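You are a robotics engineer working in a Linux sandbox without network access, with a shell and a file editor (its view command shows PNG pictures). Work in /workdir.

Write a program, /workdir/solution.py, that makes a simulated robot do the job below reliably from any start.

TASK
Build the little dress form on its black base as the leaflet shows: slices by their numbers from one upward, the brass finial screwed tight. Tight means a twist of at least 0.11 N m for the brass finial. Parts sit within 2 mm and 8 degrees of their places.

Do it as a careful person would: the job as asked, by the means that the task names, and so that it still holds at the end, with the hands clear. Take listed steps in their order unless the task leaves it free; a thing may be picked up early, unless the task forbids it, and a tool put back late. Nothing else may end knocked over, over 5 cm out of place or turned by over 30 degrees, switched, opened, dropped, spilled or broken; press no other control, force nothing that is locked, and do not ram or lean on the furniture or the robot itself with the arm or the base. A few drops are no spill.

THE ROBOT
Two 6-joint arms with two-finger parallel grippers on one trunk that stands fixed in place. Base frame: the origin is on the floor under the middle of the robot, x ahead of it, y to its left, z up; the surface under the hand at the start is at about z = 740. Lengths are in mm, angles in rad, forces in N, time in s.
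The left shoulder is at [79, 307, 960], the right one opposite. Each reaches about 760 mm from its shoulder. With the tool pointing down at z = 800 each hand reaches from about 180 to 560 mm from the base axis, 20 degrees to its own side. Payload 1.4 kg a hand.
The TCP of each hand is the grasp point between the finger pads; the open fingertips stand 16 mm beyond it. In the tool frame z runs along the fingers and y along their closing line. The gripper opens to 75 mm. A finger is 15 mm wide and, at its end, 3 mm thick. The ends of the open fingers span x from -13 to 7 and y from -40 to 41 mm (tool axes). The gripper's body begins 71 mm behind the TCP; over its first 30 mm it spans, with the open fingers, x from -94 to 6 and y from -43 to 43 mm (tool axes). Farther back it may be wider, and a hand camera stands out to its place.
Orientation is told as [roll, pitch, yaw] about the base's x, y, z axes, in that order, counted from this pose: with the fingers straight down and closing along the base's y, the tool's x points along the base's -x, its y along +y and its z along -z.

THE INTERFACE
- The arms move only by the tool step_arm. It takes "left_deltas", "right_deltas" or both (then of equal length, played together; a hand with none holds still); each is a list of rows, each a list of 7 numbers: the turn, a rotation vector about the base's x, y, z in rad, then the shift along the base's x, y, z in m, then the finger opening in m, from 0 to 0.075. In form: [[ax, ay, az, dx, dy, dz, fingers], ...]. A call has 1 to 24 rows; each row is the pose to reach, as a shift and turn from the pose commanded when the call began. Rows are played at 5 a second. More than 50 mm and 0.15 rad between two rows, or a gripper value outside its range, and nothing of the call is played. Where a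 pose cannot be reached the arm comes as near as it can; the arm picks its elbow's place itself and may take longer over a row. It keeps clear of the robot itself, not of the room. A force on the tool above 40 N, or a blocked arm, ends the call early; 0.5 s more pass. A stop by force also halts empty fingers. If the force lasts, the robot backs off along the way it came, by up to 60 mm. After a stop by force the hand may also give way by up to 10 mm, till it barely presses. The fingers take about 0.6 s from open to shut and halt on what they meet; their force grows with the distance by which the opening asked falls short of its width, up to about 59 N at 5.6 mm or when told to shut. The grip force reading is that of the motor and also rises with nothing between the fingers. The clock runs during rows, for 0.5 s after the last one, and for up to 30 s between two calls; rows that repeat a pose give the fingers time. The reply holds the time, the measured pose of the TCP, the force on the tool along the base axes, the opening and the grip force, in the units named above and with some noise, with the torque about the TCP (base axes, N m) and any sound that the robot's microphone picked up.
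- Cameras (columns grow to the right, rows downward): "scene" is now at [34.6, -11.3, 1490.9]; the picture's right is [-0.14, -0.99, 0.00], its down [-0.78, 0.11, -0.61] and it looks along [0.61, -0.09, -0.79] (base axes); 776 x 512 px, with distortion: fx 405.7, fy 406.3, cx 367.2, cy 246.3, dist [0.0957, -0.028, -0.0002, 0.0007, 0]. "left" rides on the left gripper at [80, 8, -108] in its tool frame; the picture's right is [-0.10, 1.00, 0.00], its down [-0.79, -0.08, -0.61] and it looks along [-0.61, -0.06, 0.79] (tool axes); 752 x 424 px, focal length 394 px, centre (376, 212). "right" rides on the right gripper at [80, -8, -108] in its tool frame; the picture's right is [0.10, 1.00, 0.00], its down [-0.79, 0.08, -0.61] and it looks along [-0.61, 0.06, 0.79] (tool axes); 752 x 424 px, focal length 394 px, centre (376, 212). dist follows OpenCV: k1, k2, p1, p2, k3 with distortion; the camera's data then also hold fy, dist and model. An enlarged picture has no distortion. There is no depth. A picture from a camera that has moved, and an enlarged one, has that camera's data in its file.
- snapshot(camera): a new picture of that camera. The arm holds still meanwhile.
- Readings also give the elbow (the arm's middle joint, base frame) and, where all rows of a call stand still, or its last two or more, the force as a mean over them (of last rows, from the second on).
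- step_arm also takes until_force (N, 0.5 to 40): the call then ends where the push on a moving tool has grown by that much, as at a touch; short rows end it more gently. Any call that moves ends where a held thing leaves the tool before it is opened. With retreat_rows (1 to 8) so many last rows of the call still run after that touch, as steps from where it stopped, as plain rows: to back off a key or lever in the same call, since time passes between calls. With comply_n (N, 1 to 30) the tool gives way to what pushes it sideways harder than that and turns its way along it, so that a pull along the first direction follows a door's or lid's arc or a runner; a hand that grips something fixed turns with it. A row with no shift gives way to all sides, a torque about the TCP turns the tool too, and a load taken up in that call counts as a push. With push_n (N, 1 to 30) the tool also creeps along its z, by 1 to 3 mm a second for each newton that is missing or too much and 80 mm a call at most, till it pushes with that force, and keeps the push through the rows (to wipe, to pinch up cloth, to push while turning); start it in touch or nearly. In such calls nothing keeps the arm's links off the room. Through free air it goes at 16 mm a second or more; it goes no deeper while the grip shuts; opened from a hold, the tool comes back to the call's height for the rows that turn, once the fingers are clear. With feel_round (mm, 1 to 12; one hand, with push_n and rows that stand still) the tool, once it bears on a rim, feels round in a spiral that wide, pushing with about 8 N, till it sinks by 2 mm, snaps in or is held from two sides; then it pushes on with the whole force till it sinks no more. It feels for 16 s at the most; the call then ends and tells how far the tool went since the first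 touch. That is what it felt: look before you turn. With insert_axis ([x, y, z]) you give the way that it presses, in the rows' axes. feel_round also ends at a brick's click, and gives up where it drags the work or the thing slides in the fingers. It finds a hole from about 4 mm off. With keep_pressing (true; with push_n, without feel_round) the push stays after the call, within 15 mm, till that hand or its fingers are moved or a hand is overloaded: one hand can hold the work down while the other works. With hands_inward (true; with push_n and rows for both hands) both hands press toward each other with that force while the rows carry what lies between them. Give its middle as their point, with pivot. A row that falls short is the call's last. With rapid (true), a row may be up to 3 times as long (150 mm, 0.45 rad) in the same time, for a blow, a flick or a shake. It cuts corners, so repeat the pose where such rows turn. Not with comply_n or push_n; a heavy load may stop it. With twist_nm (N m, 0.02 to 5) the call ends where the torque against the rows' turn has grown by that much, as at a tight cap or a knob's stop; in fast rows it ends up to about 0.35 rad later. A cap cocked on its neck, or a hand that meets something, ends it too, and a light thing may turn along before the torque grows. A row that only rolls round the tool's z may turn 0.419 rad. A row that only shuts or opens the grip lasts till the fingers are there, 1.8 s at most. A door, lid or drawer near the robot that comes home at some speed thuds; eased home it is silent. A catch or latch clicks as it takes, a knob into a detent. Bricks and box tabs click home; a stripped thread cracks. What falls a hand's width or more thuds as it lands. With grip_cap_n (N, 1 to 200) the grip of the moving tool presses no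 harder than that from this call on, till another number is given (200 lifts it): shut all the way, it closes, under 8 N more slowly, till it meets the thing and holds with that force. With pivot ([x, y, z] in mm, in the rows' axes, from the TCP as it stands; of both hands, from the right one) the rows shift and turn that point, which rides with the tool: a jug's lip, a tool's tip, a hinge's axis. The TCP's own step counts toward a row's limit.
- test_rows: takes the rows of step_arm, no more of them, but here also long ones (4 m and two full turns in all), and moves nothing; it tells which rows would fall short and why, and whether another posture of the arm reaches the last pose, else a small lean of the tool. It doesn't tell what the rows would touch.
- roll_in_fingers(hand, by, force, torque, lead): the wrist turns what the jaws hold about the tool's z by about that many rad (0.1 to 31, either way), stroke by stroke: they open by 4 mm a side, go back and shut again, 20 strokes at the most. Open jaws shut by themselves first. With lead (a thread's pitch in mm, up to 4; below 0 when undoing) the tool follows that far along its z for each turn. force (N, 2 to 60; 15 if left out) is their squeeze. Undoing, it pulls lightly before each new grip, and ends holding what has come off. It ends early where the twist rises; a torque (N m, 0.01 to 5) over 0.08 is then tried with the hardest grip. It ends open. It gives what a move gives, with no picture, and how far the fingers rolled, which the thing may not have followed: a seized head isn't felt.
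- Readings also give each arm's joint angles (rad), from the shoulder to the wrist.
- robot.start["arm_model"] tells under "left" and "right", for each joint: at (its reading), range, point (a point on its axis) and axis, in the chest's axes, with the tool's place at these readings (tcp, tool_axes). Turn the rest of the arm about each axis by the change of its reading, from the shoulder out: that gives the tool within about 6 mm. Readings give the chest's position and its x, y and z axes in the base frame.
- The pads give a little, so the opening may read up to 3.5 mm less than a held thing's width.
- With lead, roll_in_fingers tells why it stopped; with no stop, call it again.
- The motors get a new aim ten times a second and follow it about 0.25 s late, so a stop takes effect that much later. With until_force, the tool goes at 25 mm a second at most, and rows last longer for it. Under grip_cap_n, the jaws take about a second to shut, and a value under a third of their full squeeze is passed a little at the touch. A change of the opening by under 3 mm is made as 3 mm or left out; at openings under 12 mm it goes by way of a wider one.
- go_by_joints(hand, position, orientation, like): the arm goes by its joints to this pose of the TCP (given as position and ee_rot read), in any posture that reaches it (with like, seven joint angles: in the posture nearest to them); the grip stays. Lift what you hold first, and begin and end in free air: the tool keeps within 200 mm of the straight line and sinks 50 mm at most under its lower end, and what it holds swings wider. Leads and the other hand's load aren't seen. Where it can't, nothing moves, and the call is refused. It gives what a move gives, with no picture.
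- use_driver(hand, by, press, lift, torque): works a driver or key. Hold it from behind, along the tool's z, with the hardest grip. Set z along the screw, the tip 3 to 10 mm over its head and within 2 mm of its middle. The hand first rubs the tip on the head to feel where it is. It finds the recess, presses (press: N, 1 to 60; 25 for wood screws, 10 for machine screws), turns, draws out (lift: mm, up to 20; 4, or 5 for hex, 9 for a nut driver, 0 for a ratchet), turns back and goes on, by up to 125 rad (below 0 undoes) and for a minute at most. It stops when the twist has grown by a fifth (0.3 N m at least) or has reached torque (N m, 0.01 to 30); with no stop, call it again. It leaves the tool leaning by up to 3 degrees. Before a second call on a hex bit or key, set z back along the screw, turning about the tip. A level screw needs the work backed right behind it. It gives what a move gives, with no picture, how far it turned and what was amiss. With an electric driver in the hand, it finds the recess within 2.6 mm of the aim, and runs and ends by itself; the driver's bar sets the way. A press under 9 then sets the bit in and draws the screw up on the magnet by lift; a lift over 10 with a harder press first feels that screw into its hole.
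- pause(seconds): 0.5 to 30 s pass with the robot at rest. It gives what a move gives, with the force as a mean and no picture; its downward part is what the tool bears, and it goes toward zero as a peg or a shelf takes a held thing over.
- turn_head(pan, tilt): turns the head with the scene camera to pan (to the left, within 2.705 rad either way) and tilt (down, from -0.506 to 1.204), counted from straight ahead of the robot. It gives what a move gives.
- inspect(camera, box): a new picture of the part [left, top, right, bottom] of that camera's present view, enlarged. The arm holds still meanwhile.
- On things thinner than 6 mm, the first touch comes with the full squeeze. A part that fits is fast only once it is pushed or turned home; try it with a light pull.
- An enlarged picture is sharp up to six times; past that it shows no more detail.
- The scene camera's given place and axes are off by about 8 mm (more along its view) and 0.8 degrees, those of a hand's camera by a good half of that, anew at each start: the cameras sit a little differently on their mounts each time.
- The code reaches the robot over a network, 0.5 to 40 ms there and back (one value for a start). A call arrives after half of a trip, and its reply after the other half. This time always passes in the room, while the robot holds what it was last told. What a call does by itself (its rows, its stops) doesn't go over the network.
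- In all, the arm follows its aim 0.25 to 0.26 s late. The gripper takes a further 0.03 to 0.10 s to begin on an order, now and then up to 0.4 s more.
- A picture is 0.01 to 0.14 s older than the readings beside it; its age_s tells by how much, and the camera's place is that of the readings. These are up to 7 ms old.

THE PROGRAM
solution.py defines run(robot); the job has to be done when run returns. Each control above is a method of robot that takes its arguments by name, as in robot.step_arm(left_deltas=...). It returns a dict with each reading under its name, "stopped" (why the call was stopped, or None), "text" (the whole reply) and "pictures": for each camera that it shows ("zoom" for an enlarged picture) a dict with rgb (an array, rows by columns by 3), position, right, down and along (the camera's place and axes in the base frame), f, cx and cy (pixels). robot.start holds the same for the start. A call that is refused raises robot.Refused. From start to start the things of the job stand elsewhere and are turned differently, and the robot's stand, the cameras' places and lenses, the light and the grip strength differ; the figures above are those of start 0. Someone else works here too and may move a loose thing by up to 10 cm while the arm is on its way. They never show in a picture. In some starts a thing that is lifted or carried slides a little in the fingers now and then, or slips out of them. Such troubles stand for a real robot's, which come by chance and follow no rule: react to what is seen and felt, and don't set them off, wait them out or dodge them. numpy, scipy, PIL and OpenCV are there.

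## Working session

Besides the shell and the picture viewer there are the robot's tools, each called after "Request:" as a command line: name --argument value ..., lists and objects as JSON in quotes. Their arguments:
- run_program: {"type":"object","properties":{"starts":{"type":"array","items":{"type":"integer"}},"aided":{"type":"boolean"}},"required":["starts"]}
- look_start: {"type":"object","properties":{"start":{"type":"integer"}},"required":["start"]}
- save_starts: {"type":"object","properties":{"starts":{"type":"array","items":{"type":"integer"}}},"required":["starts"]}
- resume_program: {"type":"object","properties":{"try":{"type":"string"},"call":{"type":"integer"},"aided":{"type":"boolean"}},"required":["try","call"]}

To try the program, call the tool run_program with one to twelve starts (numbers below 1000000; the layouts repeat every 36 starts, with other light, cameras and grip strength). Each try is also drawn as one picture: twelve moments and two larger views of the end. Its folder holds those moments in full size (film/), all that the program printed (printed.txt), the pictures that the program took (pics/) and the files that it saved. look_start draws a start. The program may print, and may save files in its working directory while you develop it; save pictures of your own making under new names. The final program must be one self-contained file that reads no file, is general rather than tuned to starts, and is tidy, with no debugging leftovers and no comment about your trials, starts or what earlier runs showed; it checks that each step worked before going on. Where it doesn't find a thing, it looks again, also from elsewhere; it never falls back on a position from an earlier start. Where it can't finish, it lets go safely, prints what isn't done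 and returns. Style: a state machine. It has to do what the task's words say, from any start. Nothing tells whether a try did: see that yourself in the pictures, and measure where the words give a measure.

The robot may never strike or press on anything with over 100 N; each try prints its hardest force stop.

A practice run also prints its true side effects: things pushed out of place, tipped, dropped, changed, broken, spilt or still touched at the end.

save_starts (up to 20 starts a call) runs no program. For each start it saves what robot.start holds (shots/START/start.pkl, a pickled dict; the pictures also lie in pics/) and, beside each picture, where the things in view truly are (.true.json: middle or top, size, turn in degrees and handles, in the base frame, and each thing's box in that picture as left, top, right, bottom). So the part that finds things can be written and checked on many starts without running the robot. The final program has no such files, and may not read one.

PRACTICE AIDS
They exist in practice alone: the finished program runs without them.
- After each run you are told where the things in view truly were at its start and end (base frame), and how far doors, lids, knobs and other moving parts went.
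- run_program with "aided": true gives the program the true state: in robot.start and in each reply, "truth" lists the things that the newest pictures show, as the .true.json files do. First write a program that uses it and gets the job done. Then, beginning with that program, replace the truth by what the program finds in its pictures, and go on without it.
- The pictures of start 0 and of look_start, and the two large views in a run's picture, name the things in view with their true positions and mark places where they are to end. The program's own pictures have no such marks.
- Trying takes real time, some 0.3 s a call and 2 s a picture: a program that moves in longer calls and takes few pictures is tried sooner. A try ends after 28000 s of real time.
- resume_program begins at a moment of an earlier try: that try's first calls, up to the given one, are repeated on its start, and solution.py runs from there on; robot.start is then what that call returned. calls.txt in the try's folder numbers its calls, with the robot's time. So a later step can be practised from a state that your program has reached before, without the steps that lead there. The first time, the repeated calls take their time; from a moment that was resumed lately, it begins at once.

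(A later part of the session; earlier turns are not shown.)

```bash
cd /workdir; cat src/i_job.py
```

```text
# ---------------------------------------------------------------- the job

SEATED = 1.25  # the finial's height over the disc, as measured, below which it is about to bear on it
TWIST_LIMIT = 0.2  # N m, as the wrist reckons it
WOUND_UP = np.radians(60)  # the joints' play is 38 degrees, and each degree more takes 0.0075 N m: over 0.16 N m
ROCKING = np.radians([36, -29, 23, -17, 12, -7, 3, 0])  # shares out the play of the joints between both ways
WEDGING = 2.6  # mm for each rad of twist by which the tapered pegs push the top backward
AIM_LIMIT = np.array([0.08, 3.0, 3.0])  # how far off square and off the axis the rocking may be aimed
TRIES = ((0, 0), (0, 0), (1.2, 0), (-1.2, 0), (0, 1.2), (0, -1.2))  # how far aside a part is tried on its peg
PATIENCE = 10  # setbacks for each part


def parked(arm):
    return shift(200, -520 * SIDE[arm.hand], 980) @ tool(-0.9 * SIDE[arm.hand], 0.1)


def misfit(rows):
    """How far the form's posture is from square, as a share of limits that leave room for errors of sight."""
    twists, offsets = np.degrees(rows[:, 0]), norm(rows[:, 1:])
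    limits = np.interp(range(len(rows)), [0, 4], [1.4, 1.15])  # the nearer a part is to the base, the surer its offset
    return max(abs(twists).max() / 5.5, abs(twists[-2:].mean()) / 3.2, (offsets / limits).max())


class Job:
    """A state machine: each state does one step, checks that it worked and returns the next state."""

    def __init__(self, robot):
        readings = dict(robot.start)
        self.robot, self.head, self.room = robot, Head(robot), Room()
        self.arms = [Arm(robot, hand, readings) for hand in SIDE]
        self.arms[1].twin, self.arms[0].twin = self.arms
        self.arm, self.move, self.gauge, self.wrench = self.arms[0], None, None, None
        self.near = None  # where the next part was last known to be
        self.setbacks = dict.fromkeys(ORDER, 0)
        self.rockings = 0
        self.calibrated = self.threaded = self.tight = False

    def run(self, state):
        while state:
            try:
                state = state()
            except (Trouble, self.robot.Refused) as trouble:
                print(f"{self.name}: {trouble}")
                self.setbacks[self.name] += 1
                if state in (self.pick, self.carry, self.insert, self.seat):
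                    self.room.failed.append((self.name, self.arm.hand, self.move.grip))
                patient = self.setbacks[self.name] <= PATIENCE
                state = None if state == self.give_up else self.recover if patient else self.give_up

    @property
    def name(self):
        """The part that is next to go on."""
        return ORDER[self.room.built]

    @property
    def holding(self):
        """Whether the working hand has a part that would fall if it were let go."""
        return bool(self.arm.load) and self.arm.width > 5 and not self.threaded

    def travel(self, arm, q, exact=False):
        arm.follow(self.room.route(arm, q), exact)

    def park(self, arm):
        q = joints(arm.hand, parked(arm))
        if norm(q - arm.q) > 0.15:
            self.travel(arm, q)

    def make_room(self, poses):
        """Park the idle arm if it is near any of these tool poses."""
        idle = self.arm.twin
        Q = self.arm.solve(np.array([T @ shift(z=-back) for T in poses for back in (0, BACK_OFF)]))
        balls = arm_balls(self.arm, Q, 75)
        if self.room.clearance(idle, idle.q, np.zeros((1, 4)), idle.opening, other=balls)[0] < 40:
            self.park(idle)

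    def eyes(self):
        """The cameras that search the table, each brought to its place in turn; the hands come first now and then."""
        def head():
            for pan, tilt in OUTLOOKS:
                self.head.aim(pan, tilt)
                yield self.head

        def hands():
            base = self.room.base[:3, 3]
            middle = base + [50, 0, 0] if self.near is None else np.r_[self.near[:2], TABLE]
            arms = sorted(self.arms, key=lambda arm: norm(shoulder(arm.hand) - middle))
            for aside, arm in itertools.product((0, 280), arms):
                point = base + [50, -aside * SIDE[arm.hand], 0] if aside else middle
                self.travel(arm, self.room.lookout(arm, point, 0.5 * SIDE[arm.hand]), True)
                yield arm
                self.park(arm)

        for arm in self.arms:
            self.park(arm)
        if not self.calibrated:
            return head()
        return itertools.chain(*(hands(), head()) if self.setbacks[self.name] % 3 == 2 else (head(), hands()))

    def approach(self):
        """Bring the fingers close to the next part, looking at it on the way; returns its pose as the arm knows it."""
        arm, name, grip, room = self.arm, self.name, self.move.grip, self.room
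        shape, charted = SHAPE[name], room.loose[name]
        shapes, fallen = [shape, OUTLINE[name]] if name == "finial" else [shape], not rests(name, charted)
        arm.opening = grip.opening
        self.travel(arm, arm.solve(charted @ grip.pose @ shift(z=-BACK_OFF)))
        del room.loose[name]
        covers = [cover for cover in room.covers() if norm((cover[1] - charted)[:2, 3]) < 200]
        seen = arm.sight(shapes, charted, name, covers, fallen=fallen)
        arm.glide(seen @ grip.pose @ shift(z=-28))
        return arm.sight(shapes, seen if fallen else charted, name, covers, fallen=fallen)

    # The states, in the order in which they are gone through.

    def begin(self):
        for arm in self.arms:
            arm.jump(joints(arm.hand, parked(arm)))
        return self.survey

    def survey(self):
        """Find the parts that are not charted, and any that have been moved; a doubtful find is sought further."""
        room = self.room
        scores = dict.fromkeys(room.loose, SURE)
        for looks, eye in enumerate(self.eyes()):
            names = ORDER[room.built:]
            wanted = [name for name in names if scores.get(name, 0) < SURE]
            lost = (self.name, self.near) if self.near is not None else None
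            finds = search(eye, names, wanted, room.covers(wanted), lost)
            if room.base is None and len(finds) > 8:
                self.head.level(finds)
            for find in finds:
                if find.score > scores.get(find.name, 0):
                    scores[find.name], room.loose[find.name] = find.score, find.place
            if "base" in room.loose:
                room.base, room.built = room.loose.pop("base"), 1
                Chart(eye.look()).furnish(room)
            needed = [self.name] if self.calibrated else ORDER[room.built:]
            if min(scores.get(name, 0) for name in needed) > SURE - 0.04 * (looks + 2 * (not self.calibrated)):
                break
        if self.name in room.loose:
            return self.choose if self.calibrated else self.calibrate
        if self.wrench:
            self.threaded = True
            return self.engage
        self.setbacks[self.name] += PATIENCE // 3
        self.near = None if self.setbacks[self.name] > PATIENCE // 2 else self.near
        raise Trouble("it is nowhere to be seen")

    def calibrate(self):
        """Let each arm learn its errors by looking at its fingers and, from three sides, at the base."""
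        for arm in self.arms:
            fingers_found = False
            for side in (0.0, -0.7, 0.7):
                self.travel(arm, self.room.lookout(arm, self.room.base[:3, 3], side), True)
                fingers_found = fingers_found or arm.find_fingers()
                arm.sight([SHAPE["base"]], self.room.base, "base", self.room.covers(), FAINT)
            self.park(arm)
        self.calibrated = True
        return self.choose

    def choose(self):
        if self.name not in self.room.loose:
            return self.survey
        self.move = self.room.plan(self.name, self.arms)
        self.arm, self.near = self.move.arm, self.room.loose[self.name][:3, 3]
        self.make_room([T @ self.move.grip.pose for T in (self.room.loose[self.name], self.move.goal)])
        return self.pick if self.move.grip.opening else self.drag

    def drag(self):
        """Draw a part that no grip reaches over the table, with the fingertips pressed on its top; then look for it."""
        arm, way = self.arm, self.move.goal[:3, 3] - self.near
        touch = self.approach() @ self.move.grip.pose
        corners = [8 * UP, 6 * unit(way) - PRESS * UP, way - PRESS * UP, way + 30 * UP]
        steps = np.concatenate([np.linspace(a, b, int(norm(b - a) / 5) + 2) for a, b in zip(corners, corners[1:])])
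        paths = (arm.solve(shift(*(steps + short * unit(way)).T) @ touch) for short in range(0, 14, 2))
        path = next((path for path in paths if slack(path).min() > 0), None)
        if path is None:
            raise Trouble("the fingers do not get to it")
        arm.glide(arm.model(path[0]), 8, exact=True)
        self.near = self.move.goal[:3, 3]
        arm.follow(path)
        arm.withdraw(arm.pose @ shift(z=-45))
        self.setbacks[self.name] += 1
        return self.survey if self.setbacks[self.name] <= PATIENCE else self.give_up

    def pick(self):
        arm, name, grip, shape = self.arm, self.name, self.move.grip, SHAPE[self.name]
        fallen = not rests(name, self.room.loose[name])
        seen = self.approach()
        arm.glide(shift(z=1) @ seen @ grip.pose, 8, exact=True)
        view = arm.look(apply(seen, shape.middle), shape.radius + 3)
        fit = view.find(shape, seen, weights(0.04, 2.5) if fallen else weights([0.008, 0.008, 0.02], 1.5), 5)
        if fit.quality < 0.33:
            raise Trouble("it is not between the fingers")
        if arm.settle(fit.pose @ grip.pose, 1.2) > 3.5:
            raise Trouble("the fingers do not get to it")
        hold = inv(arm.pose) @ fit.pose
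        arm.grip(grip.width)
        arm.load = name, hold
        arm.glide(shift(z=35) @ arm.pose)
        arm.find_load()
        if fallen:
            return self.stage
        return self.find_key if name == "neck" else self.replan if self.move.final else self.put_down

    def find_key(self):
        """The neck looks the same all round, so the other hand looks at the socket in its underside."""
        arm, watcher = self.arm, self.arm.twin
        side = SIDE[watcher.hand]
        self.travel(watcher, watcher.solve(shift(300, -300 * side, 980) @ tool(0.9 * side, 1.1)))
        self.travel(arm, self.room.showing(arm), True)
        view = watcher.look(arm.held[:3, 3], 32)
        fit = view.find(SOCKET, arm.held, weights(0.03, 4), 14, turn(2, np.radians(np.arange(0, 360, 10))))
        if fit.quality < FOUND:
            raise Trouble("its socket is not to be seen")
        arm.load = "neck", arm.load[1] @ turn(2, heading(inv(arm.held) @ fit.pose))
        return self.replan

    def replan(self):
        """Plan the rest of the move with the grip as it has turned out."""
        self.move = self.room.plan(self.name, self.arms, self.arm)
        self.make_room([self.move.goal @ self.move.grip.pose])
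        return self.carry if self.move.final else self.put_down

    def stage(self):
        """Plan to put the part down, with the grip as it has turned out."""
        self.move = self.room.plan(self.name, self.arms, self.arm, stage=True)
        self.make_room([self.move.goal @ self.move.grip.pose])
        return self.put_down

    def put_down(self):
        """Set the part on the table, where it can be taken in a better grip."""
        arm, name, goal, shape = self.arm, self.name, self.move.goal, SHAPE[self.name]
        self.travel(arm, arm.solve(shift(z=35) @ goal @ inv(arm.load[1])))
        with suppress(Trouble):
            arm.find_load()
        arm.glide(shift(z=6) @ goal @ inv(arm.load[1]))
        arm.glide(shift(z=-2) @ goal @ inv(arm.load[1]), 3, True, False)
        held, self.near = arm.held, goal[:3, 3]
        arm.let_go()
        fit = arm.look(apply(held, shape.middle), shape.radius + 8).find(shape, held, weights(0.03, 3), 8)
        arm.withdraw(arm.pose @ shift(z=-45))
        if fit.quality > FOUND and rests(name, goal):
            self.room.loose[name] = laid_flat(name, fit.pose, (arm.pose @ arm.mount)[:3, 3])
        return self.choose

    def carry(self):
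        """Bring the part over the stack and the other hand's camera to its side."""
        arm, watcher, room, goal = self.arm, self.arm.twin, self.room, self.move.goal
        below, seat = stack(room.built), room.seat(self.name)
        above = shift(z=PEG_HEIGHT[ORDER[room.built - 1]] + 30) @ goal @ inv(arm.load[1])
        self.travel(arm, arm.solve(shift(*-20 * unit(above[:3, 2] * [1, 1, 0])) @ above))
        post = room.watch_post(watcher, arm, goal @ inv(arm.load[1]))
        if norm(post - watcher.q) > 0:
            self.travel(watcher, post, True)
        side_top = watcher.sight([below], seat, "stack", least=FAINT)
        arm.find_load()
        top = arm.sight([below], seat, "stack", least=FAINT)
        self.gauge = Gauge(arm, watcher, below, top, side_top, inv(seat) @ goal)
        self.gauge.hover(PEG_HEIGHT[ORDER[room.built - 1]] + 13)
        self.gauge.measure()
        return self.offer if self.name == "finial" else self.insert

    def insert(self):
        """Line the part up and lower it till the peg has gone in, trying a little to each side if it has not."""
        arm, gauge, peg = self.arm, self.gauge, PEG_HEIGHT[ORDER[self.room.built - 1]]
        for aside in TRIES:
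            gauge.align(peg + 2.5, aside)
            height = gauge.sink(peg - 5, aside)
            if peg - 2 <= height < peg - 0.7:
                height = gauge.sink(peg - 6, aside)
            if height < peg - 2:
                return self.seat
            arm.glide(shift(z=peg + 3 - height) @ arm.pose, 3, True)
        raise Trouble("it does not go onto the peg")

    def seat(self):
        if self.gauge.sink(-1) > 1.2 and self.gauge.sink(-3) > 2.5:
            raise Trouble("it does not go home")
        self.arm.let_go()
        return self.check

    def check(self):
        """See whether the released part sits on its seat; if it sits askew on the stack, it is taken again."""
        gauge, self.gauge, errors = self.gauge, None, []
        for error in gauge.released(self.name):
            if abs(error[5]) < 2.2 and norm(error[:2]) < 0.07:
                self.room.built, self.near = self.room.built + 1, None
                return self.choose
            errors.append(error)
        if errors:
            self.room.loose[self.name] = nudge(self.move.goal, errors[0])
        raise Trouble("it does not sit on its seat")

    def offer(self):
        """Lower the finial onto its stud. The thread takes it at a touch; from then on it would lift the neck."""
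        gauge, stud = self.gauge, PEG_HEIGHT["disc"]
        gauge.measure()
        for tried, aside in enumerate(TRIES):
            caught = not gauge.align(stud + 4, aside, stud + 0.8) and tried
            self.threaded = True
            if gauge.sink(stud - 3.5, aside) < stud - 0.6 or caught:
                return self.thread
            self.threaded = False
        raise Trouble("it does not go onto its stud")

    def thread(self):
        """Give the finial its first turn in the grip in which it was brought."""
        arm, axis, steps = self.arm, shift(*self.arm.held[:3, 3]), np.arange(1, 13)
        self.gauge = None
        screwing = shift(z=-0.03 * steps) @ axis @ turn(2, -0.08 * steps) @ inv(axis)
        arm.follow(arm.solve(screwing @ arm.pose), True, False)
        arm.let_go(45)
        return self.engage

    def engage(self):
        """Bring the arm with the longest stroke to the finial and let it find the stack's axis from both ends."""
        room, seat = self.room, self.room.seat("finial")
        self.arm = arm = max(self.arms, key=lambda arm: min(np.ptp(stroke_range(room, arm)), 1.45))
        self.wrench = wrench = Wrench(arm, stroke_range(room, arm), seat, self.wrench.rise if self.wrench else 6.5)
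        middle, arm.opening = wrench.yaw, 42.0
        self.park(arm.twin)
        self.head.aim(*OUTLOOKS[0])
        room.loose["finial"] = shift(z=wrench.rise) @ seat
        self.travel(arm, arm.solve(knurl_grip(wrench.point, middle) @ shift(z=-45)), True)
        del room.loose["finial"]
        self.threaded = self.tight
        wrench.measure()
        self.threaded = True
        arm.glide(knurl_grip(wrench.point, middle), 8)
        centres = {}
        for yaw in (middle, wrench.low, wrench.high):
            wrench.swing(yaw)
            centres[yaw] = wrench.top[:3, 3]
        wrench.centres = centres
        return self.straighten if self.tight else self.screw

    def screw(self):
        """Run the finial down with a grip so light that it would slip before it forced anything."""
        wrench = self.wrench
        for _ in range(25):
            before = wrench.rise
            for _ in range(7):
                if wrench.rise < SEATED:
                    return self.tighten
                wrench.take(wrench.high, 12)
                wrench.turn(wrench.low)
                wrench.release()
            if before - wrench.rise < 0.25:
                break
        raise Trouble("it does not go down its thread")

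    def tighten(self):
        """Turn till the twist stops the hand. The head checks that the stack is then wound up like a spring; where the
        hand hides the stack from it, four stops at rising twists are the proof.
        """
        wrench, stops, stopped = self.wrench, 0, False
        for _ in range(11):
            wrench.take(wrench.within(wrench.low + 1.0) if stopped and stops % 2 else wrench.high, 30)
            stopped = wrench.turn(wrench.low, twist_nm=TWIST_LIMIT + 0.015 * stops)
            if stopped:
                stops += 1
                self.tight = stops >= 4
                with suppress(Trouble):
                    self.tight = gap(self.head.crown(self.room)[1], self.room.base)[2] < -WOUND_UP
                wrench.turn(wrench.within(wrench.yaw + 0.5))
            wrench.release()
            if stopped:
                self.arm.jump(self.arm.q)
            if self.tight:
                return self.straighten
        raise Trouble("it does not get tight")

    def straighten(self):
        """Tightening has taken up the play of every joint one way: rock the top till the form stands square.

        A joint only slides sideways while it turns, so an offset is taken out by rocking anew about a corrected axis.
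        """
        wrench, aim = self.wrench, np.zeros(3)  # what makes up for the arm's steady errors: a twist and an offset
        for tried in range(20):
            wrench.swing(wrench.aside)
            with wrench.out_of_sight():
                rows = self.head.posture(self.room)
            if misfit(rows) < min(1 + 0.01 * self.rockings, 1.3):
                return self.finish
            twist = 1.1 * rows[-2:, 0].mean()  # the neck's
            if tried and abs(twist) > np.radians(13):
                self.tight = False
                raise Trouble("the stack has not followed it, so it may have come loose")
            if tried:
                gains = np.maximum(np.array([0, 0.7, 0.7]) / tried, 0.3)
                aim = np.clip(aim - gains * rows[4:].mean(0), -AIM_LIMIT, AIM_LIMIT)
            wrench.recentre(np.r_[rows[-1, 1:] - aim[1:], 0], heading(self.room.base) + twist)
            twist -= aim[0]
            start = wrench.within((wrench.low + wrench.high - ROCKING.max() - min(ROCKING.min(), twist)) / 2 + twist)
            wrench.take(start, 25, 1.0)
            for swing in ROCKING:
                aside = WEDGING * abs(swing) * self.room.base[:3, 1]
                wrench.turn(wrench.within(start + swing - twist), aside, exact=swing == 0)
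            wrench.top, self.rockings = wrench.top @ turn(2, -twist), self.rockings + 1
            wrench.release()
        raise Trouble("the form does not stand square")

    def finish(self):
        """Get clear and check the form once more."""
        self.arm.let_go(70)
        for arm in self.arms:
            self.park(arm)
        rows = self.head.posture(self.room)
        if misfit(rows) > min(1.2 + 0.01 * self.rockings, 1.45):
            raise Trouble("the form does not stand square")
        print(f"Built, with the finial tight; the parts are within {norm(rows[:, 1:]).max():.1f} mm and "
              f"{np.degrees(abs(rows[:, 0]).max()):.0f} degrees of their places.")

    def recover(self):
        """After a setback: get clear, then go on from what is still known."""
        arm = self.arm
        if self.room.base is None:
            return self.begin
        if arm.load:
            self.near = arm.held[:3, 3]
        if self.holding:
            self.gauge, found = None, False
            arm.withdraw(shift(z=25) @ arm.pose)
            with suppress(Trouble):
                arm.find_load()
                found = True
            again = found and self.move.final and self.setbacks[self.name] % 2 and self.name != "neck"
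            return self.replan if again else self.stage
        if norm(joints(arm.hand, parked(arm)) - arm.q) > 0.15:
            arm.let_go(50)
        if self.threaded:
            return self.engage
        return self.check if self.gauge else self.choose if self.calibrated else self.survey

    def give_up(self):
        """Say what is not done, put down what is in the hand and get clear."""
        if self.threaded:
            print("Not done: " + ("the form is not squared up" if self.tight else "the finial is not screwed tight"))
        else:
            print("Not done, for they are not put on: " + ", ".join(ORDER[self.room.built:]))
        if self.holding:
            self.arm.withdraw(shift(z=25) @ self.arm.pose)
            self.stage()
            self.put_down()
        elif norm(joints(self.arm.hand, parked(self.arm)) - self.arm.q) > 0.15:
            self.arm.let_go(50)
        for arm in self.arms:
            self.park(arm)


def run(robot):
    job = Job(robot)
    job.run(job.begin)
```

```bash
cd /workdir; cat src/d_arm.py; cat tmp/ldst.py; cat devtail.py; cat build.py
```

```text
# ---------------------------------------------------------------- one arm: friction, calibration, camera

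FRICTION = np.array([[-7, 0, -22, -25, -14, -12], [6, 0, 15, 22, 14, 12]]) / 1000  # lead that moves a joint down, up
JUMPINESS = np.array([0.5, 0.6, 1.0, 1.6, 1.2, 1.4]) / 1000
SUBSETS = np.array(list(itertools.product((0, 1), repeat=6)), float)
MODEL_SPREAD = np.r_[0.02, 0.04, 0.04, 0.045, 0.03, 0.03, 3e-5, 4e-5, 1.5e-4, 1.5e-4, 0.01, 0.01, 0.014, [12.0] * 3]
CHARTED = inv(weights([0.006, 0.006, 0.03], [1.5, 1.5, 0.8]))  # the covariance of a pose that the head has measured
FALLEN = inv(weights(0.15, 8.0))  # the same for a part that does not rest flat on the table
WOBBLES = np.concatenate([np.eye(4)[None]] + [turn(axis, [-0.15, 0.15]) for axis in range(3)])


def camera_pose(picture):
    return pose(np.array([picture["right"], picture["down"], picture["along"]]).T, picture["position"])


def zoom_box(picture, camera, point, radius):
    """The part of a camera's picture that holds a ball, in the picture's own proportions."""
    size = np.array(picture["rgb"].shape[1::-1])
    local = apply(inv(camera), point)
    slope = local[:2] / max(local[2], 20.0)
    square = slope @ slope
    k1, k2 = picture.get("dist", (0, 0))[:2]
    pixel = slope * (1 + k1 * square + k2 * square ** 2) * picture["f"] + [picture["cx"], picture["cy"]]
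    half = size / 2 * np.clip(2 * picture["f"] * radius / max(local[2], 20.0) / size[1], 1 / 6, 0.99)
    pixel = np.clip(pixel, half, size - half)
    return [int(v) for v in (*(pixel - half), *(pixel + half))]


class Arm:
    """Moves in joint space, leads each joint by its friction and learns how its readings differ from the truth."""

    def __init__(self, robot, hand, readings):
        self.robot, self.hand, self.readings = robot, hand, readings
        self.lens = robot.start["pictures"][hand]
        self.mount = inv(self.read) @ camera_pose(self.lens)
        self.errors, self.doubt = np.zeros(16), np.diag(MODEL_SPREAD ** 2)
        self.command, self.opening, self.force = self.q, 75.0, 200
        self.grit, self.stuck = np.ones((2, 6)), np.zeros((2, 6))  # friction as learnt; leads that moved nothing
        self.load = None  # the name of the held part and its pose in the tool frame
        self.twin = None  # the other arm

    @property
    def read(self):
        roll, pitch, yaw = self.readings[self.hand + "_ee_rot"]
        return shift(*self.readings[self.hand + "_position"]) @ turn(2, yaw) @ turn(1, pitch) @ turn(0, roll) @ DOWN

    @property
    def q(self):
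        """The joint angles that agree best with their own readings and with that of the tool's pose."""
        q = np.delete(self.readings[self.hand + "_joint angles"], 2)
        frames = chain(self.hand, q)
        J = jacobian(self.hand, frames, frames[-1][:3, 3])
        weighted = J.T @ weights(0.0007, 0.12)
        return q + np.linalg.solve(weighted @ J + np.eye(6) / 0.0008 ** 2, weighted @ gap(self.read, frames[-1]))

    @property
    def pose(self):
        return self.model(self.q)

    @property
    def held(self):
        return self.pose @ self.load[1]

    @property
    def width(self):
        return self.readings[self.hand + "_opening"]

    def bend(self, q, errors):
        """What each joint's true angle exceeds its reading by: an offset and the sag under the hand's weight."""
        frames = chain(self.hand, q)
        lever = jacobian(self.hand, frames, frames[5][..., :3, 3] - 60 * frames[5][..., :3, 2])[..., 5, :]
        return errors[:6] + np.r_[0, errors[6:10], 0] * lever

    def stand(self, errors):
        at = shift(*shoulder(self.hand))
        return nudge(at, errors[10:]) @ inv(at)

    def frames(self, q, errors=None):
        errors = self.errors if errors is None else errors
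        stand = self.stand(errors)
        return [stand @ frame for frame in chain(self.hand, q + self.bend(q, errors))]

    def model(self, q, errors=None):
        return self.frames(q, errors)[-1]

    def solve(self, T):
        q = joints(self.hand, inv(self.stand(self.errors)) @ T)
        return q - self.bend(q - self.bend(q, self.errors), self.errors)

    def sensitivity(self, T):
        """How the seen pose of a thing at T changes with each error of the model."""
        q = self.q
        local = inv(self.model(q)) @ T
        return np.array([gap(self.model(q, self.errors + step) @ local, T) / step.sum()
                         for step in np.diag(MODEL_SPREAD / 50)]).T

    def learn(self, fit, expected, spread):
        """Correct the model by a thing that was expected at a pose with this covariance; returns its pose anew."""
        local, shared = inv(self.pose) @ fit.pose, self.doubt @ self.sensitivity(expected).T
        trust = inv(spread)
        self.errors = self.errors - shared @ trust @ gap(fit.pose, expected)
        self.doubt = self.doubt - shared @ (trust - trust @ inv(trust + fit.information / 4) @ trust) @ shared.T
        self.doubt += np.diag(MODEL_SPREAD / 100) ** 2
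        return self.pose @ local

    def call(self, control, **arguments):
        reply = getattr(self.robot, control)(**arguments)
        self.readings.update(reply)
        return reply

    def jump(self, q):
        """Go by joints; this also tells the program anew which pose the arm is commanded to."""
        T = chain(self.hand, q)[-1]
        angles = Rotation.from_matrix((T @ DOWN)[:3, :3]).as_euler("xyz")
        self.call("go_by_joints", hand=self.hand, position=T[:3, 3].tolist(), orientation=angles.tolist(),
                  like=np.insert(q, 2, 0).tolist())
        self.command = q

    def rows(self, commands):
        origin = chain(self.hand, self.command)[-1]
        return [(np.r_[gap(T, origin), self.opening] / [1, 1, 1, 1000, 1000, 1000, 1000]).tolist()
                for T in chain(self.hand, np.array(commands))[-1]]

    def play(self, commands, hold=0, **options):
        """Send joint commands as rows, cut to the length that a row may have; true if a twist limit ended them."""
        steps, last = [], self.command
        for q in np.clip(commands, LOW + 0.004, HIGH - 0.004):
            change = gap(chain(self.hand, q)[-1], chain(self.hand, last)[-1])
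            count = int(max(norm(change[:3]) / 0.125, norm(change[3:]) / 42, abs(q - last).max() / 0.14)) + 1
            steps += list(np.linspace(last, q, count + 1)[1:])
            last = q
        steps += [last] * hold
        for first in range(0, len(steps), 24):
            batch = steps[first:first + 24]
            reply = self.call("step_arm", **{self.hand + "_deltas": self.rows(batch)}, **options)
            self.command = batch[-1]
            if reply["stopped"]:  # a stop sets the commands of both arms to where they are
                self.command, self.twin.command = self.q, self.twin.q
            if "twist_nm" in options and "torque grew" in (reply["stopped"] or ""):
                return True
            mishaps = [line for line in reply["text"].splitlines() if "out of reach" in line or "leant on" in line]
            if reply["stopped"] or mishaps:
                self.jump(self.q)
                raise Trouble(reply["stopped"] or mishaps[0])
        return False

    def friction(self, q):
        """The leads at which each joint stops going down and going up; the shoulder's grow with the weight on it."""
        reach = norm(chain(self.hand, q)[5][:2, 3] - shoulder(self.hand)[:2])
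        return self.grit * (FRICTION + np.outer([-0.002 - 6.5e-5 * reach, 0.008 + 3.5e-5 * reach], np.eye(6)[1]))

    def arrive(self, commands, goal, free=True):
        """Play commands, let the joints creep in, then slacken them so that none slips on; free if out of touch."""
        before, edges = self.q, self.friction(goal)
        self.play(list(commands) + [commands[-1]] * 2 + [goal + edges.mean(0)])
        lead, moved = commands[-1] - self.q, self.q - before
        pushed = np.array([lead < edges[0] / 2, lead > edges[1] / 2])
        self.stuck = np.where(pushed, lead, np.where(abs(moved) > 0.003, 0, self.stuck))
        if free:
            slid = pushed & (abs(moved) > 0.004)
            self.grit = np.clip(self.grit * np.where(slid, 0.8 + 0.2 * lead / edges, 1), 0.6, 2.2)

    def follow(self, path, exact=False, free=True, **options):
        """Move through joint waypoints."""
        anchor, lead, commands = self.q, self.command - self.q, []
        for q in path:
            moves = abs(q - anchor) > 0.0015
            down, up = self.friction(q)
            lead = np.where(moves, np.where(q > anchor, up, down), lead)
            anchor = np.where(moves, q, anchor)
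            commands.append(anchor + lead)
        self.stuck = np.zeros((2, 6))
        return self.arrive(commands, anchor, free) if exact else self.play(commands, **options)

    def line(self, T, step, margin=0.0):
        """Joint waypoints along the straight way to pose T, and which of them the arm gets to on that way."""
        start = self.pose
        change = gap(T, start)
        count = int(max(norm(change[3:]) / step, norm(change[:3]) / (step / 200))) + 1
        path = self.solve(np.array([nudge(start, change * k / count) for k in range(1, count + 1)]))
        return path, np.logical_and.accumulate(((path > LOW + margin) & (path < HIGH - margin)).all(1))

    def correct(self, change, point, scale):
        """Nudge the tool about a point with those joints that do so most surely; scale weighs the six errors."""
        q = self.q
        J = jacobian(self.hand, chain(self.hand, q), point) * scale[:, None]
        options = J * SUBSETS[:, None, :]
        moves = np.linalg.solve(options.swapaxes(1, 2) @ options + 1e-3 * np.eye(6),
                                ((change * scale) @ options)[..., None])[..., 0]
        edges = self.friction(q)
        edge, stuck = (np.where(moves > 0, pair[1], pair[0]) for pair in (edges, self.stuck))
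        lead = np.sign(moves) * np.maximum(abs(0.9 * edge + moves), abs(stuck + 0.5 * moves) + 0.001)
        likely = (moves + 0.7 * (lead - 0.9 * edge - moves)) * SUBSETS
        noise = (JUMPINESS * SUBSETS) ** 2 + (0.1 * moves) ** 2
        best = (norm(likely @ J.T - change * scale) ** 2 + noise @ (J ** 2).sum(0))[1:].argmin() + 1
        self.arrive([q + np.where(SUBSETS[best] > 0, lead[best], edges.mean(0))], q + likely[best])

    def settle(self, T, within, offset=np.eye(4), scale=(30, 30, 25, 1, 1, 1), tries=12):
        """Bring the frame at offset from the TCP to pose T as the joints read it; returns the weighted error."""
        for tried in range(tries + 1):
            now = self.pose @ offset
            change = gap(T, now)
            if norm(change * scale) < within * (1 + 0.1 * tried) or tried == tries:
                return norm(change * scale)
            self.correct(change, now[:3, 3], np.array(scale, float))

    def glide(self, T, step=15.0, exact=False, free=True):
        path, reached = self.line(T, step)
        if not reached.all():
            raise Trouble(f"the {self.hand} arm cannot go straight there")
        self.follow(path, exact, free)

    def withdraw(self, T):
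        """Go straight towards pose T as far as the arm can."""
        path, reached = self.line(T, 15.0, 0.06)
        if reached.any():
            self.follow(path[reached])

    def jaws(self, opening, width=None, **options):
        """Move the jaws; they may start late, so they get more time if they are not yet at the width that is due."""
        self.opening = min(float(opening), 75.0)
        self.play([self.command], hold=1, **options)
        if abs(self.width - (width or self.opening)) > 3:
            self.play([self.command], hold=4)

    def grip(self, width, force=200):
        """Shut the jaws on something that should be this wide."""
        self.jaws(0, width, **({} if force == self.force else {"grip_cap_n": force}))
        self.force = force
        if not width - 4.5 < self.width < width + 3:
            raise Trouble(f"the jaws shut to {self.width:.1f} mm on something {width:.1f} mm wide")

    def let_go(self, back=30.0):
        """Open the jaws a little and draw them off what they held."""
        self.jaws(self.width + 16)
        self.load = None
        self.withdraw(shift(z=5) @ self.pose @ shift(z=-back))

    def look(self, point=None, radius=60.0):
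        """A picture of the hand's camera, enlarged about a ball if one is given."""
        camera = self.pose @ self.mount
        if point is None:
            picture = self.robot.snapshot(camera=self.hand)["pictures"][self.hand]
        else:
            box = zoom_box(self.lens, camera, point, radius)
            picture = self.robot.inspect(camera=self.hand, box=box)["pictures"]["zoom"]
        covers = [(fingers(self.width), self.pose)]
        if self.load:
            covers.append((SHAPE[self.load[0]], self.held))
        return View(picture, camera, covers)

    def sight(self, shapes, T, what, covers=(), least=FOUND, fallen=False):
        """Look for a thing that is charted at T, by any of these shapes, and learn from it; its pose for this arm."""
        J = self.sensitivity(T)
        spread = (FALLEN if fallen else CHARTED) + J @ self.doubt @ J.T
        reach = np.clip(3 * np.sqrt(np.diag(spread)[3:].max()), 6, 80)
        view = self.look(apply(T, shapes[0].middle), shapes[0].radius + reach)
        view.covers += covers
        fits = [view.find(shape, T, inv(spread), reach, WOBBLES[:None if fallen else 1]) for shape in shapes]
        fit = max(fits, key=lambda fit: fit.quality)
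        if fit.quality < 0.5 and reach < 15:
            wider = view.find(shapes[0], T, inv(8 * spread), 2.5 * reach)
            if wider.quality > max(fit.quality + 0.12, 0.45):
                fit, spread = wider, 8 * spread
        if fit.quality < least or fit.length < 25:
            raise Trouble(f"the {what} is not where it was last seen")
        return self.learn(fit, T, spread)

    def follow_load(self, view, loose=False):
        """Find the held part anew in a picture of this hand's camera; loose if it may have shifted a good deal."""
        name, shape = self.load[0], SHAPE[self.load[0]]
        if self.width < 5:
            raise Trouble(f"the {name} has left the fingers")
        fit = view.fit(shape, self.held, self.held, weights(0.01, 0.5), (0.8, 0.5, 0.35, 0.35))
        if loose or fit.quality < 0.55:
            fit = max(fit, view.find(shape, self.held, weights(0.06, 2.5), 6), key=lambda one: one.quality)
        if loose and fit.quality < 0.5:
            fit = max(fit, view.find(shape, self.held, weights(0.12, 4), 14, WOBBLES), key=lambda one: one.quality)
        if fit.quality < FOUND:
            raise Trouble("it is not where it was gripped")
        self.load = name, inv(self.pose) @ fit.pose
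        view.covers[-1] = shape, fit.pose

    def find_load(self):
        self.follow_load(self.look(apply(self.held, SHAPE[self.load[0]].middle), SHAPE[self.load[0]].radius + 8), True)

    def find_fingers(self):
        """Learn where the camera sits on the hand from where it sees the fingers."""
        view = self.look(self.pose[:3, 3], 55)
        fit = view.find(view.covers[0][0], self.pose, weights(0.004, 5), 16)
        if fit.quality > 0.5:
            self.mount = inv(fit.pose) @ view.camera
        return fit.quality > 0.5


import pickle,sys,glob,numpy as np
exec(open('/workdir/tmp/core.py').read())
def ldst(f):
    u=pickle.Unpickler(open(f,'rb')); u.persistent_load=lambda k: None if k=='robot' else globals()[k]; return u.load()
def states(run): return sorted(glob.glob(f'/workdir/runs/{run}*/st_*.pkl'),key=lambda f:int(f.split('st_')[-1].split('_')[0]))


# ---- dev tail
import pickle as _pk, time as _tm, traceback as _tb, io as _io
np.set_printoptions(precision=1,suppress=True,linewidth=200)
LOG=[]; FITS=[]; STATE=dict(n=0,pic=0,clock=0.,truth=None)
_SL={(87,56):1,(87,57):2,(86,57):3,(81,54):4,(67,44):5,(70,45):6,(76,53):7,(79,55):8,(87,52):9}
_NM={'bun foot':'foot','turned stem':'stem','hem plate':'hem','shoulder piece':'shoulder','form neck':'neck','neck disc':'disc','brass finial':'finial','form base':'base'}
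def tname(t): return 'slice %d'%_SL.get((int(t['size'][0]),int(t['size'][1])),0) if t['name']=='form slice' else _NM.get(t['name'])
def tr(*names): return ' '.join('%s%s y%d t%s'%(tname(t),np.array(t['centre'],int),t['yaw'],t.get('tilt')) for t in STATE['truth'] or [] if tname(t) in names)
class _Rec:
    def __init__(s,r): s.r=r; s.start=r.start; s.Refused=r.Refused
    def __getattr__(s,name):
        def f(**k):
            r=getattr(s.r,name)(**k); STATE['n']+=1; STATE['clock']=r.get('clock',STATE['clock'])
            for p in r.get('pictures',{}).values(): STATE['pic']+=1; p['pic']=STATE['pic']
            if 'truth' in r and r['truth']: STATE['truth']=r['truth']
            LOG.append(dict(n=STATE['n'],name=name,args=k,r={a:b for a,b in r.items() if a!='pictures'},pics={c:{a:b for a,b in p.items() if a!='rgb'} for c,p in r.get('pictures',{}).items()}))
            for l in r.get('text','').split('\n'):
                if any(w in l for w in ('sound','heard','click','thud','crack','reach','stopped','microph','left the','slip')): say('TEXT',l)
            return r
        return f
_out=open('dev.txt','w')
def say(*a): _print('%d|%d|%.0f'%(STATE['n']+globals().get('N0',0),STATE['pic'],STATE['clock']),*a,file=_out,flush=True)
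_print=print
def print(*a): say('PRINT',*a); _print(*a)
_vi=View.__init__
def _init(s,picture,*a,**k): _vi(s,picture,*a,**k); s.pic=picture.get('pic',0)
View.__init__=_init
def _name(shape): return next((k for k,v in [*SHAPE.items(),*OUTLINE.items(),('top',TOP),('socket',SOCKET)] if v is shape),getattr(shape,'name','fingers'))
def _wrap(fn):
    def g(s,shape,*a,**k):
        STATE['depth']=STATE.get('depth',0)+1
        try: r=fn(s,shape,*a,**k)
        finally: STATE['depth']-=1
        if not STATE['depth'] and not STATE.get('mute'): FITS.append(dict(pic=s.pic,name=_name(shape),pose=r.pose,q=r.quality,info=r.information,length=r.length,camera=s.camera,f=s.f,c=s.centre,px=s.outline(shape,r.pose)[1].astype(np.float32),covers=[(_name(c),T) for c,T in s.covers],width=STATE.get('width'),args=a))
        return r
    return g
View.fit=_wrap(View.fit); View.find=_wrap(View.find)
_fg=fingers
def fingers(w): STATE['width']=w; return _fg(w)
_st=stack
def stack(n): s=_st(n); s.name='stack%d'%n; return s
def _after(cls,name,log):
    fn=getattr(cls,name)
    def g(s,*a,**k):
        n=len(FITS); c=STATE['n']
        try: r=fn(s,*a,**k)
        except Exception: say(' x',name,*['%.0f'%(100*f['q']) for f in FITS[n:]]); raise
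        t=log(s,r,FITS[n:],*a)
        if t: say(' '+name,*['%.0f'%(100*f['q']) for f in FITS[n:]],*t)
        return r
    setattr(cls,name,g)
def _d(e): return np.degrees(e[:3]),e[3:]
_after(Arm,'sight',lambda s,r,F,sh,T,w,*a:(s.hand[0],w,*_d(gap(max(F,key=lambda f:f['q'])['pose'],T))))
_after(Arm,'find_fingers',lambda s,r,F:(r,s.mount[:3,3]))
_after(Arm,'grip',lambda s,r,F,*a:(s.width,*a,*[f['q'].__round__(2) for f in FITS[-1:]]))
_fl=Arm.follow_load
def _follow(s,v,loose=False):
    H=s.load[1]; n=len(FITS); _fl(s,v,loose); d=gap(inv(H)@s.load[1],np.eye(4))
    if loose or norm(d[3:])>1 or norm(d[:3])>.03: say(' inhand',*['%.0f'%(100*f['q']) for f in FITS[n:]],*_d(d))
Arm.follow_load=_follow
_after(Gauge,'measure',lambda s,r,F:(*_d(r),'dv',(s.arm.held-F[-3]['pose'])[:3,3]-(F[-1]['pose']-F[-2]['pose'])[:3,3]) if len(F)>3 else ('down',r[3:]))
_after(Gauge,'sink',lambda s,r,F,h,*a:('STUCK',h,r) if r>h+3 else 0)
_rl=Gauge.released
def _released(s,n):
    for e in _rl(s,n): say(' released %.0f'%(100*FITS[-1]['q']),*_d(e),tr(n)); yield e
Gauge.released=_released
_after(Wrench,'measure',lambda s,r,F:('yaw %.0f'%np.degrees(s.yaw),s.top[:3,3],'tw %.0f rise %.2f'%(np.degrees(heading(s.top))+90,s.rise),tr('finial','neck')))
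_after(Wrench,'turn',lambda s,r,F,*y:(r,'yaw %.0f'%np.degrees(s.yaw),s.arm.readings[s.arm.hand+'_wrist_force'],s.arm.readings[s.arm.hand+'_torque']) if r else 0)
def _offsets():
    T={tname(t):t for t in STATE['truth'] or []}; out=[]
    for k in ORDER:
        if k not in T: continue
        t=T[k]; P=SHAPE[k].points; m=(P.min(0)+P.max(0))/2; y=np.radians(t['yaw']); c=np.array(t['centre'][:2])-(turn(2,y)[:2,:2]@m[:2])
        out.append('%s%s:%.0f,%.0f,%d'%(k[0],k[-1],*c%100,t['yaw']+90))
    return out[-9::2]
_after(Head,'posture',lambda s,r,F,*a:('mis %.2f'%misfit(r),'tw',np.degrees(r[[2,4,6,8,9],0]).round().astype(int),'w',r[4,1:],'t',r[-1,1:],*_offsets()))
_after(Head,'crown',lambda s,r,F,room:('%.0f'%np.degrees(gap(r[1],room.base)[2]),) if gap(r[1],room.base)[2]<-.8 else 0)
_se=search
def search(eye,*a):
    STATE['mute']=1
    try: r=_se(eye,*a)
    finally: STATE['mute']=0
    say(' search',getattr(eye,'hand','head'),*['%s%s:%.0f'%(f.name[0],f.name[-1],100*f.score)+(str(f.pose[:2,3].round()) if len(r)<5 else '') for f in r]); return r
class _P(_pk.Pickler):
    def persistent_id(s,o):
        if isinstance(o,_Rec): return 'robot'
        if isinstance(o,type) and globals().get(o.__name__) is o: return o.__name__
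def _dump(job,state):
    for x in [job.head]+job.arms: x.lens=dict(x.lens,rgb=np.zeros(x.lens['rgb'].shape[:2]+(0,)))
    for k in ('pictures','truth'): job.arms[0].readings.pop(k,0)
    with open('st_%d_%s_%s.pkl'%(STATE['n']+globals().get('N0',0),job.name.replace(' ',''),state),'wb') as f: _P(f).dump(job)
def _state(name):
    fn=getattr(Job,name)
    def g(s):
        if name in ('choose','carry','thread','engage','screw','tighten','straighten','recover','calibrate','find_key'): _dump(s,name)
        if name in ('pick','put_down','carry','drag'): m=s.move; say('==' if name in ('pick','drag') else '--',name,s.name,s.arm.hand,np.degrees([heading(m.grip.pose@DOWN),lean(m.grip.pose@DOWN)]).round(),m.final,'%.1f'%m.cost,'tilt %.0f'%np.degrees(lean(m.goal)),(s.room.loose[s.name] if name=='pick' else m.goal)[:2,3].round())
        elif name not in ('choose','replan','insert','seat','check'): say('--',name)
        try: return fn(s)
        except Exception as e:
            if not isinstance(e,Trouble): say(_tb.format_exc()[-600:])
            raise
    setattr(Job,name,g)
for _n in 'begin survey calibrate choose drag pick find_key replan stage put_down carry insert seat check offer thread engage screw tighten straighten finish recover give_up'.split():
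    if hasattr(Job,_n): _state(_n)
_run=run
def run(robot):
    t=_tm.time(); robot=_Rec(robot)
    try:
        if 'RESUME' in globals():
            u=_pk.Unpickler(open(RESUME,'rb')); u.persistent_load=lambda k: robot if k=='robot' else globals()[k]; job=u.load()
            globals().get('patch',lambda j:0)(job); job.run(getattr(job,globals().get('FROM') or RESUME[:-4].split('/')[-1].split('_',3)[3]))
        else: _run(robot)
    except Exception: say(_tb.format_exc()); print('CRASH',_tb.format_exc()[-700:])
    finally: _pk.dump((LOG,FITS),open('log.pkl','wb')); say('real',round(_tm.time()-t),'cpu',round(_tm.process_time()))
import sys,glob
# build.py (dev build) | final | core | resume RUN CALL [extra.py]
src=''.join(open(f).read() for f in sorted(glob.glob('/workdir/src/*.py')))
open('/workdir/tmp/core.py','w').write(src)
a=sys.argv[1] if len(sys.argv)>1 else ''
extra=''
if a=='resume':
    f=sorted(glob.glob(f'/workdir/runs/{sys.argv[2]}*/st_{sys.argv[3]}_*.pkl'))[0]; print(f); extra=f'\nRESUME={f!r}; N0={int(sys.argv[3])}\n'+''.join(open(x).read() for x in sys.argv[4:])
elif a.endswith('.py'): extra=open(a).read()
if a=='final': open('/workdir/solution.py','w').write(src.rstrip()+'\n')
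elif a!='core': open('/workdir/solution.py','w').write(src+extra+open('/workdir/devtail.py').read())
```

```bash
cd /workdir; cat src/a_geometry.py; cat runs/052_start30/printed.txt | tail -30; ls runs/052_start30/film
```

```text
"""Build the dress form: survey the table, stack the parts in the leaflet's order, screw on the finial.

Lengths are in mm and angles in rad; a pose is a 4 x 4 matrix. A part's own frame has its origin at the
bottom of its axis, x along its long side and -y towards its front.
"""
import itertools
from contextlib import contextmanager, suppress
from dataclasses import dataclass

import cv2
import numpy as np
from scipy import ndimage
from scipy.spatial import ConvexHull
from scipy.spatial.transform import Rotation

TABLE = 740.0
UP = np.array([0.0, 0.0, 1.0])


class Trouble(Exception):
    """A step did not work; the state machine decides what to do about it."""


# ---------------------------------------------------------------- geometry

def turn(axis, angle):
    """Poses that turn about the coordinate axis 0, 1 or 2."""
    angle = np.asarray(angle, float)
    T = np.zeros(angle.shape + (4, 4))
    i, j = (axis + 1) % 3, (axis + 2) % 3
    T[..., axis, axis] = T[..., 3, 3] = 1
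    T[..., i, i] = T[..., j, j] = np.cos(angle)
    T[..., j, i] = np.sin(angle)
    T[..., i, j] = -T[..., j, i]
    return T


def shift(x=0.0, y=0.0, z=0.0):
    T = np.zeros(np.broadcast(x, y, z).shape + (4, 4)) + np.eye(4)
    T[..., 0, 3], T[..., 1, 3], T[..., 2, 3] = x, y, z
    return T


def pose(R, p):
    T = np.eye(4)
    T[:3, :3], T[:3, 3] = R, p
    return T


def inv(T):
    return np.linalg.inv(T)


def apply(T, points):
    return np.asarray(points, float) @ T[:3, :3].T + T[:3, 3]


def norm(v):
    return np.linalg.norm(v, axis=-1)


def unit(v):
    return v / (norm(v)[..., None] + 1e-12)


def wrap(angle):
    return (angle + np.pi) % (2 * np.pi) - np.pi


def interpolate(table, x):
    """The vectors at x, from a table that holds vectors under numbers."""
    keys = sorted(table)
    return np.stack([np.interp(x, keys, axis) for axis in np.array([table[key] for key in keys]).T], -1)


def nudge(T, x):
    """T turned about its own origin by x[:3] and shifted by x[3:], both in the outer axes."""
    return pose(Rotation.from_rotvec(x[:3]).as_matrix() @ T[:3, :3], T[:3, 3] + x[3:])


def gap(T, origin):
    """The nudge that takes origin to T."""
    return np.r_[Rotation.from_matrix(T[:3, :3] @ origin[:3, :3].T).as_rotvec(), T[:3, 3] - origin[:3, 3]]


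def heading(T):
    return np.arctan2(T[1, 0], T[0, 0])


def lean(T):
    return np.arccos(np.clip(T[2, 2], -1, 1))


def standing(x, y, yaw, z=TABLE):
    return shift(x, y, z) @ turn(2, yaw)


def weights(turns, shifts):
    """The information matrix of a pose that is known to these standard deviations."""
    return np.diag(1 / np.square(np.r_[np.broadcast_to(turns, 3), np.broadcast_to(shifts, 3)]))


# ---------------------------------------------------------------- kinematics

SIDE = {"right": 1, "left": -1}
LOW = np.array([-2.583, -1.535, 0.035, -1.535, 0.035, -2.059])
HIGH = np.array([3.019, 2.059, 3.054, 1.535, 3.106, 2.059])
DOWN = np.diag([-1.0, 1.0, -1.0, 1.0])
WRIST_TO_TCP = np.array([-44.0, 0.0, -166.34])
JOINT_AXES = (2, 1, 1, 1, 0, 2)


def shoulder(hand):
    return np.array([60.0, -300.0 * SIDE[hand], 960.0])


def tool(yaw, pitch):
    """A tool orientation with level jaws; with pitch the fingers point ahead and the camera sinks."""
    return turn(2, yaw) @ turn(1, -np.asarray(pitch)) @ DOWN


def chain(hand, q):
    """The frames of the six joints and of the TCP."""
    s, half = SIDE[hand], np.pi / 2
    angles = (s * q[..., 0], q[..., 1], q[..., 2] - half, q[..., 3] - half, s * (half - q[..., 4]), -s * q[..., 5])
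    links = (shoulder(hand), (20, 0, 0), (0, 0, 264), (245, 0, 60), (0, 0, -74), (0, 0, 0))
    frames = []
    for axis, angle, link in zip(JOINT_AXES, angles, links):
        step = turn(axis, angle)
        step[..., :3, 3] = link
        frames.append(frames[-1] @ step if frames else step)
    return frames + [frames[-1] @ shift(*WRIST_TO_TCP) @ DOWN]


def jacobian(hand, frames, point):
    """Turn and shift of a point that rides with the tool, for each joint."""
    s = SIDE[hand]
    axes = np.stack([f[..., :3, a] * sign for f, a, sign in zip(frames, JOINT_AXES, (s, 1, 1, 1, -s, -s))], -2)
    origins = np.stack([f[..., :3, 3] for f in frames[:6]], -2)
    return np.concatenate([axes, np.cross(axes, point[..., None, :] - origins)], -1).swapaxes(-1, -2)


def joints(hand, T):
    """Joint angles for TCP poses, elbow up; NaN where a pose is out of reach."""
    s, upper, fore = SIDE[hand], 264.0, np.hypot(245, 60)
    W = (T @ DOWN)[..., :3, :3]
    wrist = T[..., :3, 3] - W @ WRIST_TO_TCP - shoulder(hand)
    azimuth = np.arctan2(wrist[..., 1], wrist[..., 0])
    M = turn(2, -azimuth)[..., :3, :3] @ W
    pitch = np.arctan2(M[..., 0, 2], M[..., 2, 2])
    r = norm(wrist[..., :2]) - 20 + 74 * np.sin(pitch)
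    z = wrist[..., 2] + 74 * np.cos(pitch)
    d = np.hypot(r, z)
    cosine = np.where(d < upper + fore - 1, (upper ** 2 + d ** 2 - fore ** 2) / (2 * upper * d), np.nan)
    lift = np.arctan2(r, z) - np.arccos(np.clip(cosine, -1, 1))
    slope = np.arctan2(60, 245) - np.arctan2(z - upper * np.cos(lift), r - upper * np.sin(lift))
    return np.stack([s * azimuth, lift, slope - lift + np.pi / 2, pitch - slope + np.pi / 2,
                     np.pi / 2 + s * np.arcsin(np.clip(M[..., 1, 2], -1, 1)),
                     -s * np.arctan2(M[..., 1, 0], M[..., 1, 1])], -1)


def slack(q):
    """How far joint angles are from the ends of their ranges and from a stretched elbow."""
    low = np.maximum(LOW, [-9, -9, 0.42, -9, 0.2, -9])
    high = np.minimum(HIGH, [9, 9, 9, 9, 2.94, 9])
    return np.nan_to_num(np.minimum(q - low, high - q).min(-1), nan=-9.0)


slice 9: there is no way to move it
slice 9: there is no way to move it
slice 9: there is no way to move it
slice 9: there is no way to move it
slice 9: there is no way to move it
slice 9: there is no way to move it
slice 9: there is no way to move it
slice 9: there is no way to move it
slice 9: there is no way to move it
slice 9: there is no way to move it
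slice 9: there is no way to move it
Not done, for they are not put on: slice 9, shoulder, neck, disc, finial
00_0s.png
01_21s.png
02_60s.png
03_91s.png
04_131s.png
05_165s.png
06_236s.png
07_292s.png
08_409s.png
09_511s.png
10_668s.png
11_721s.png
```

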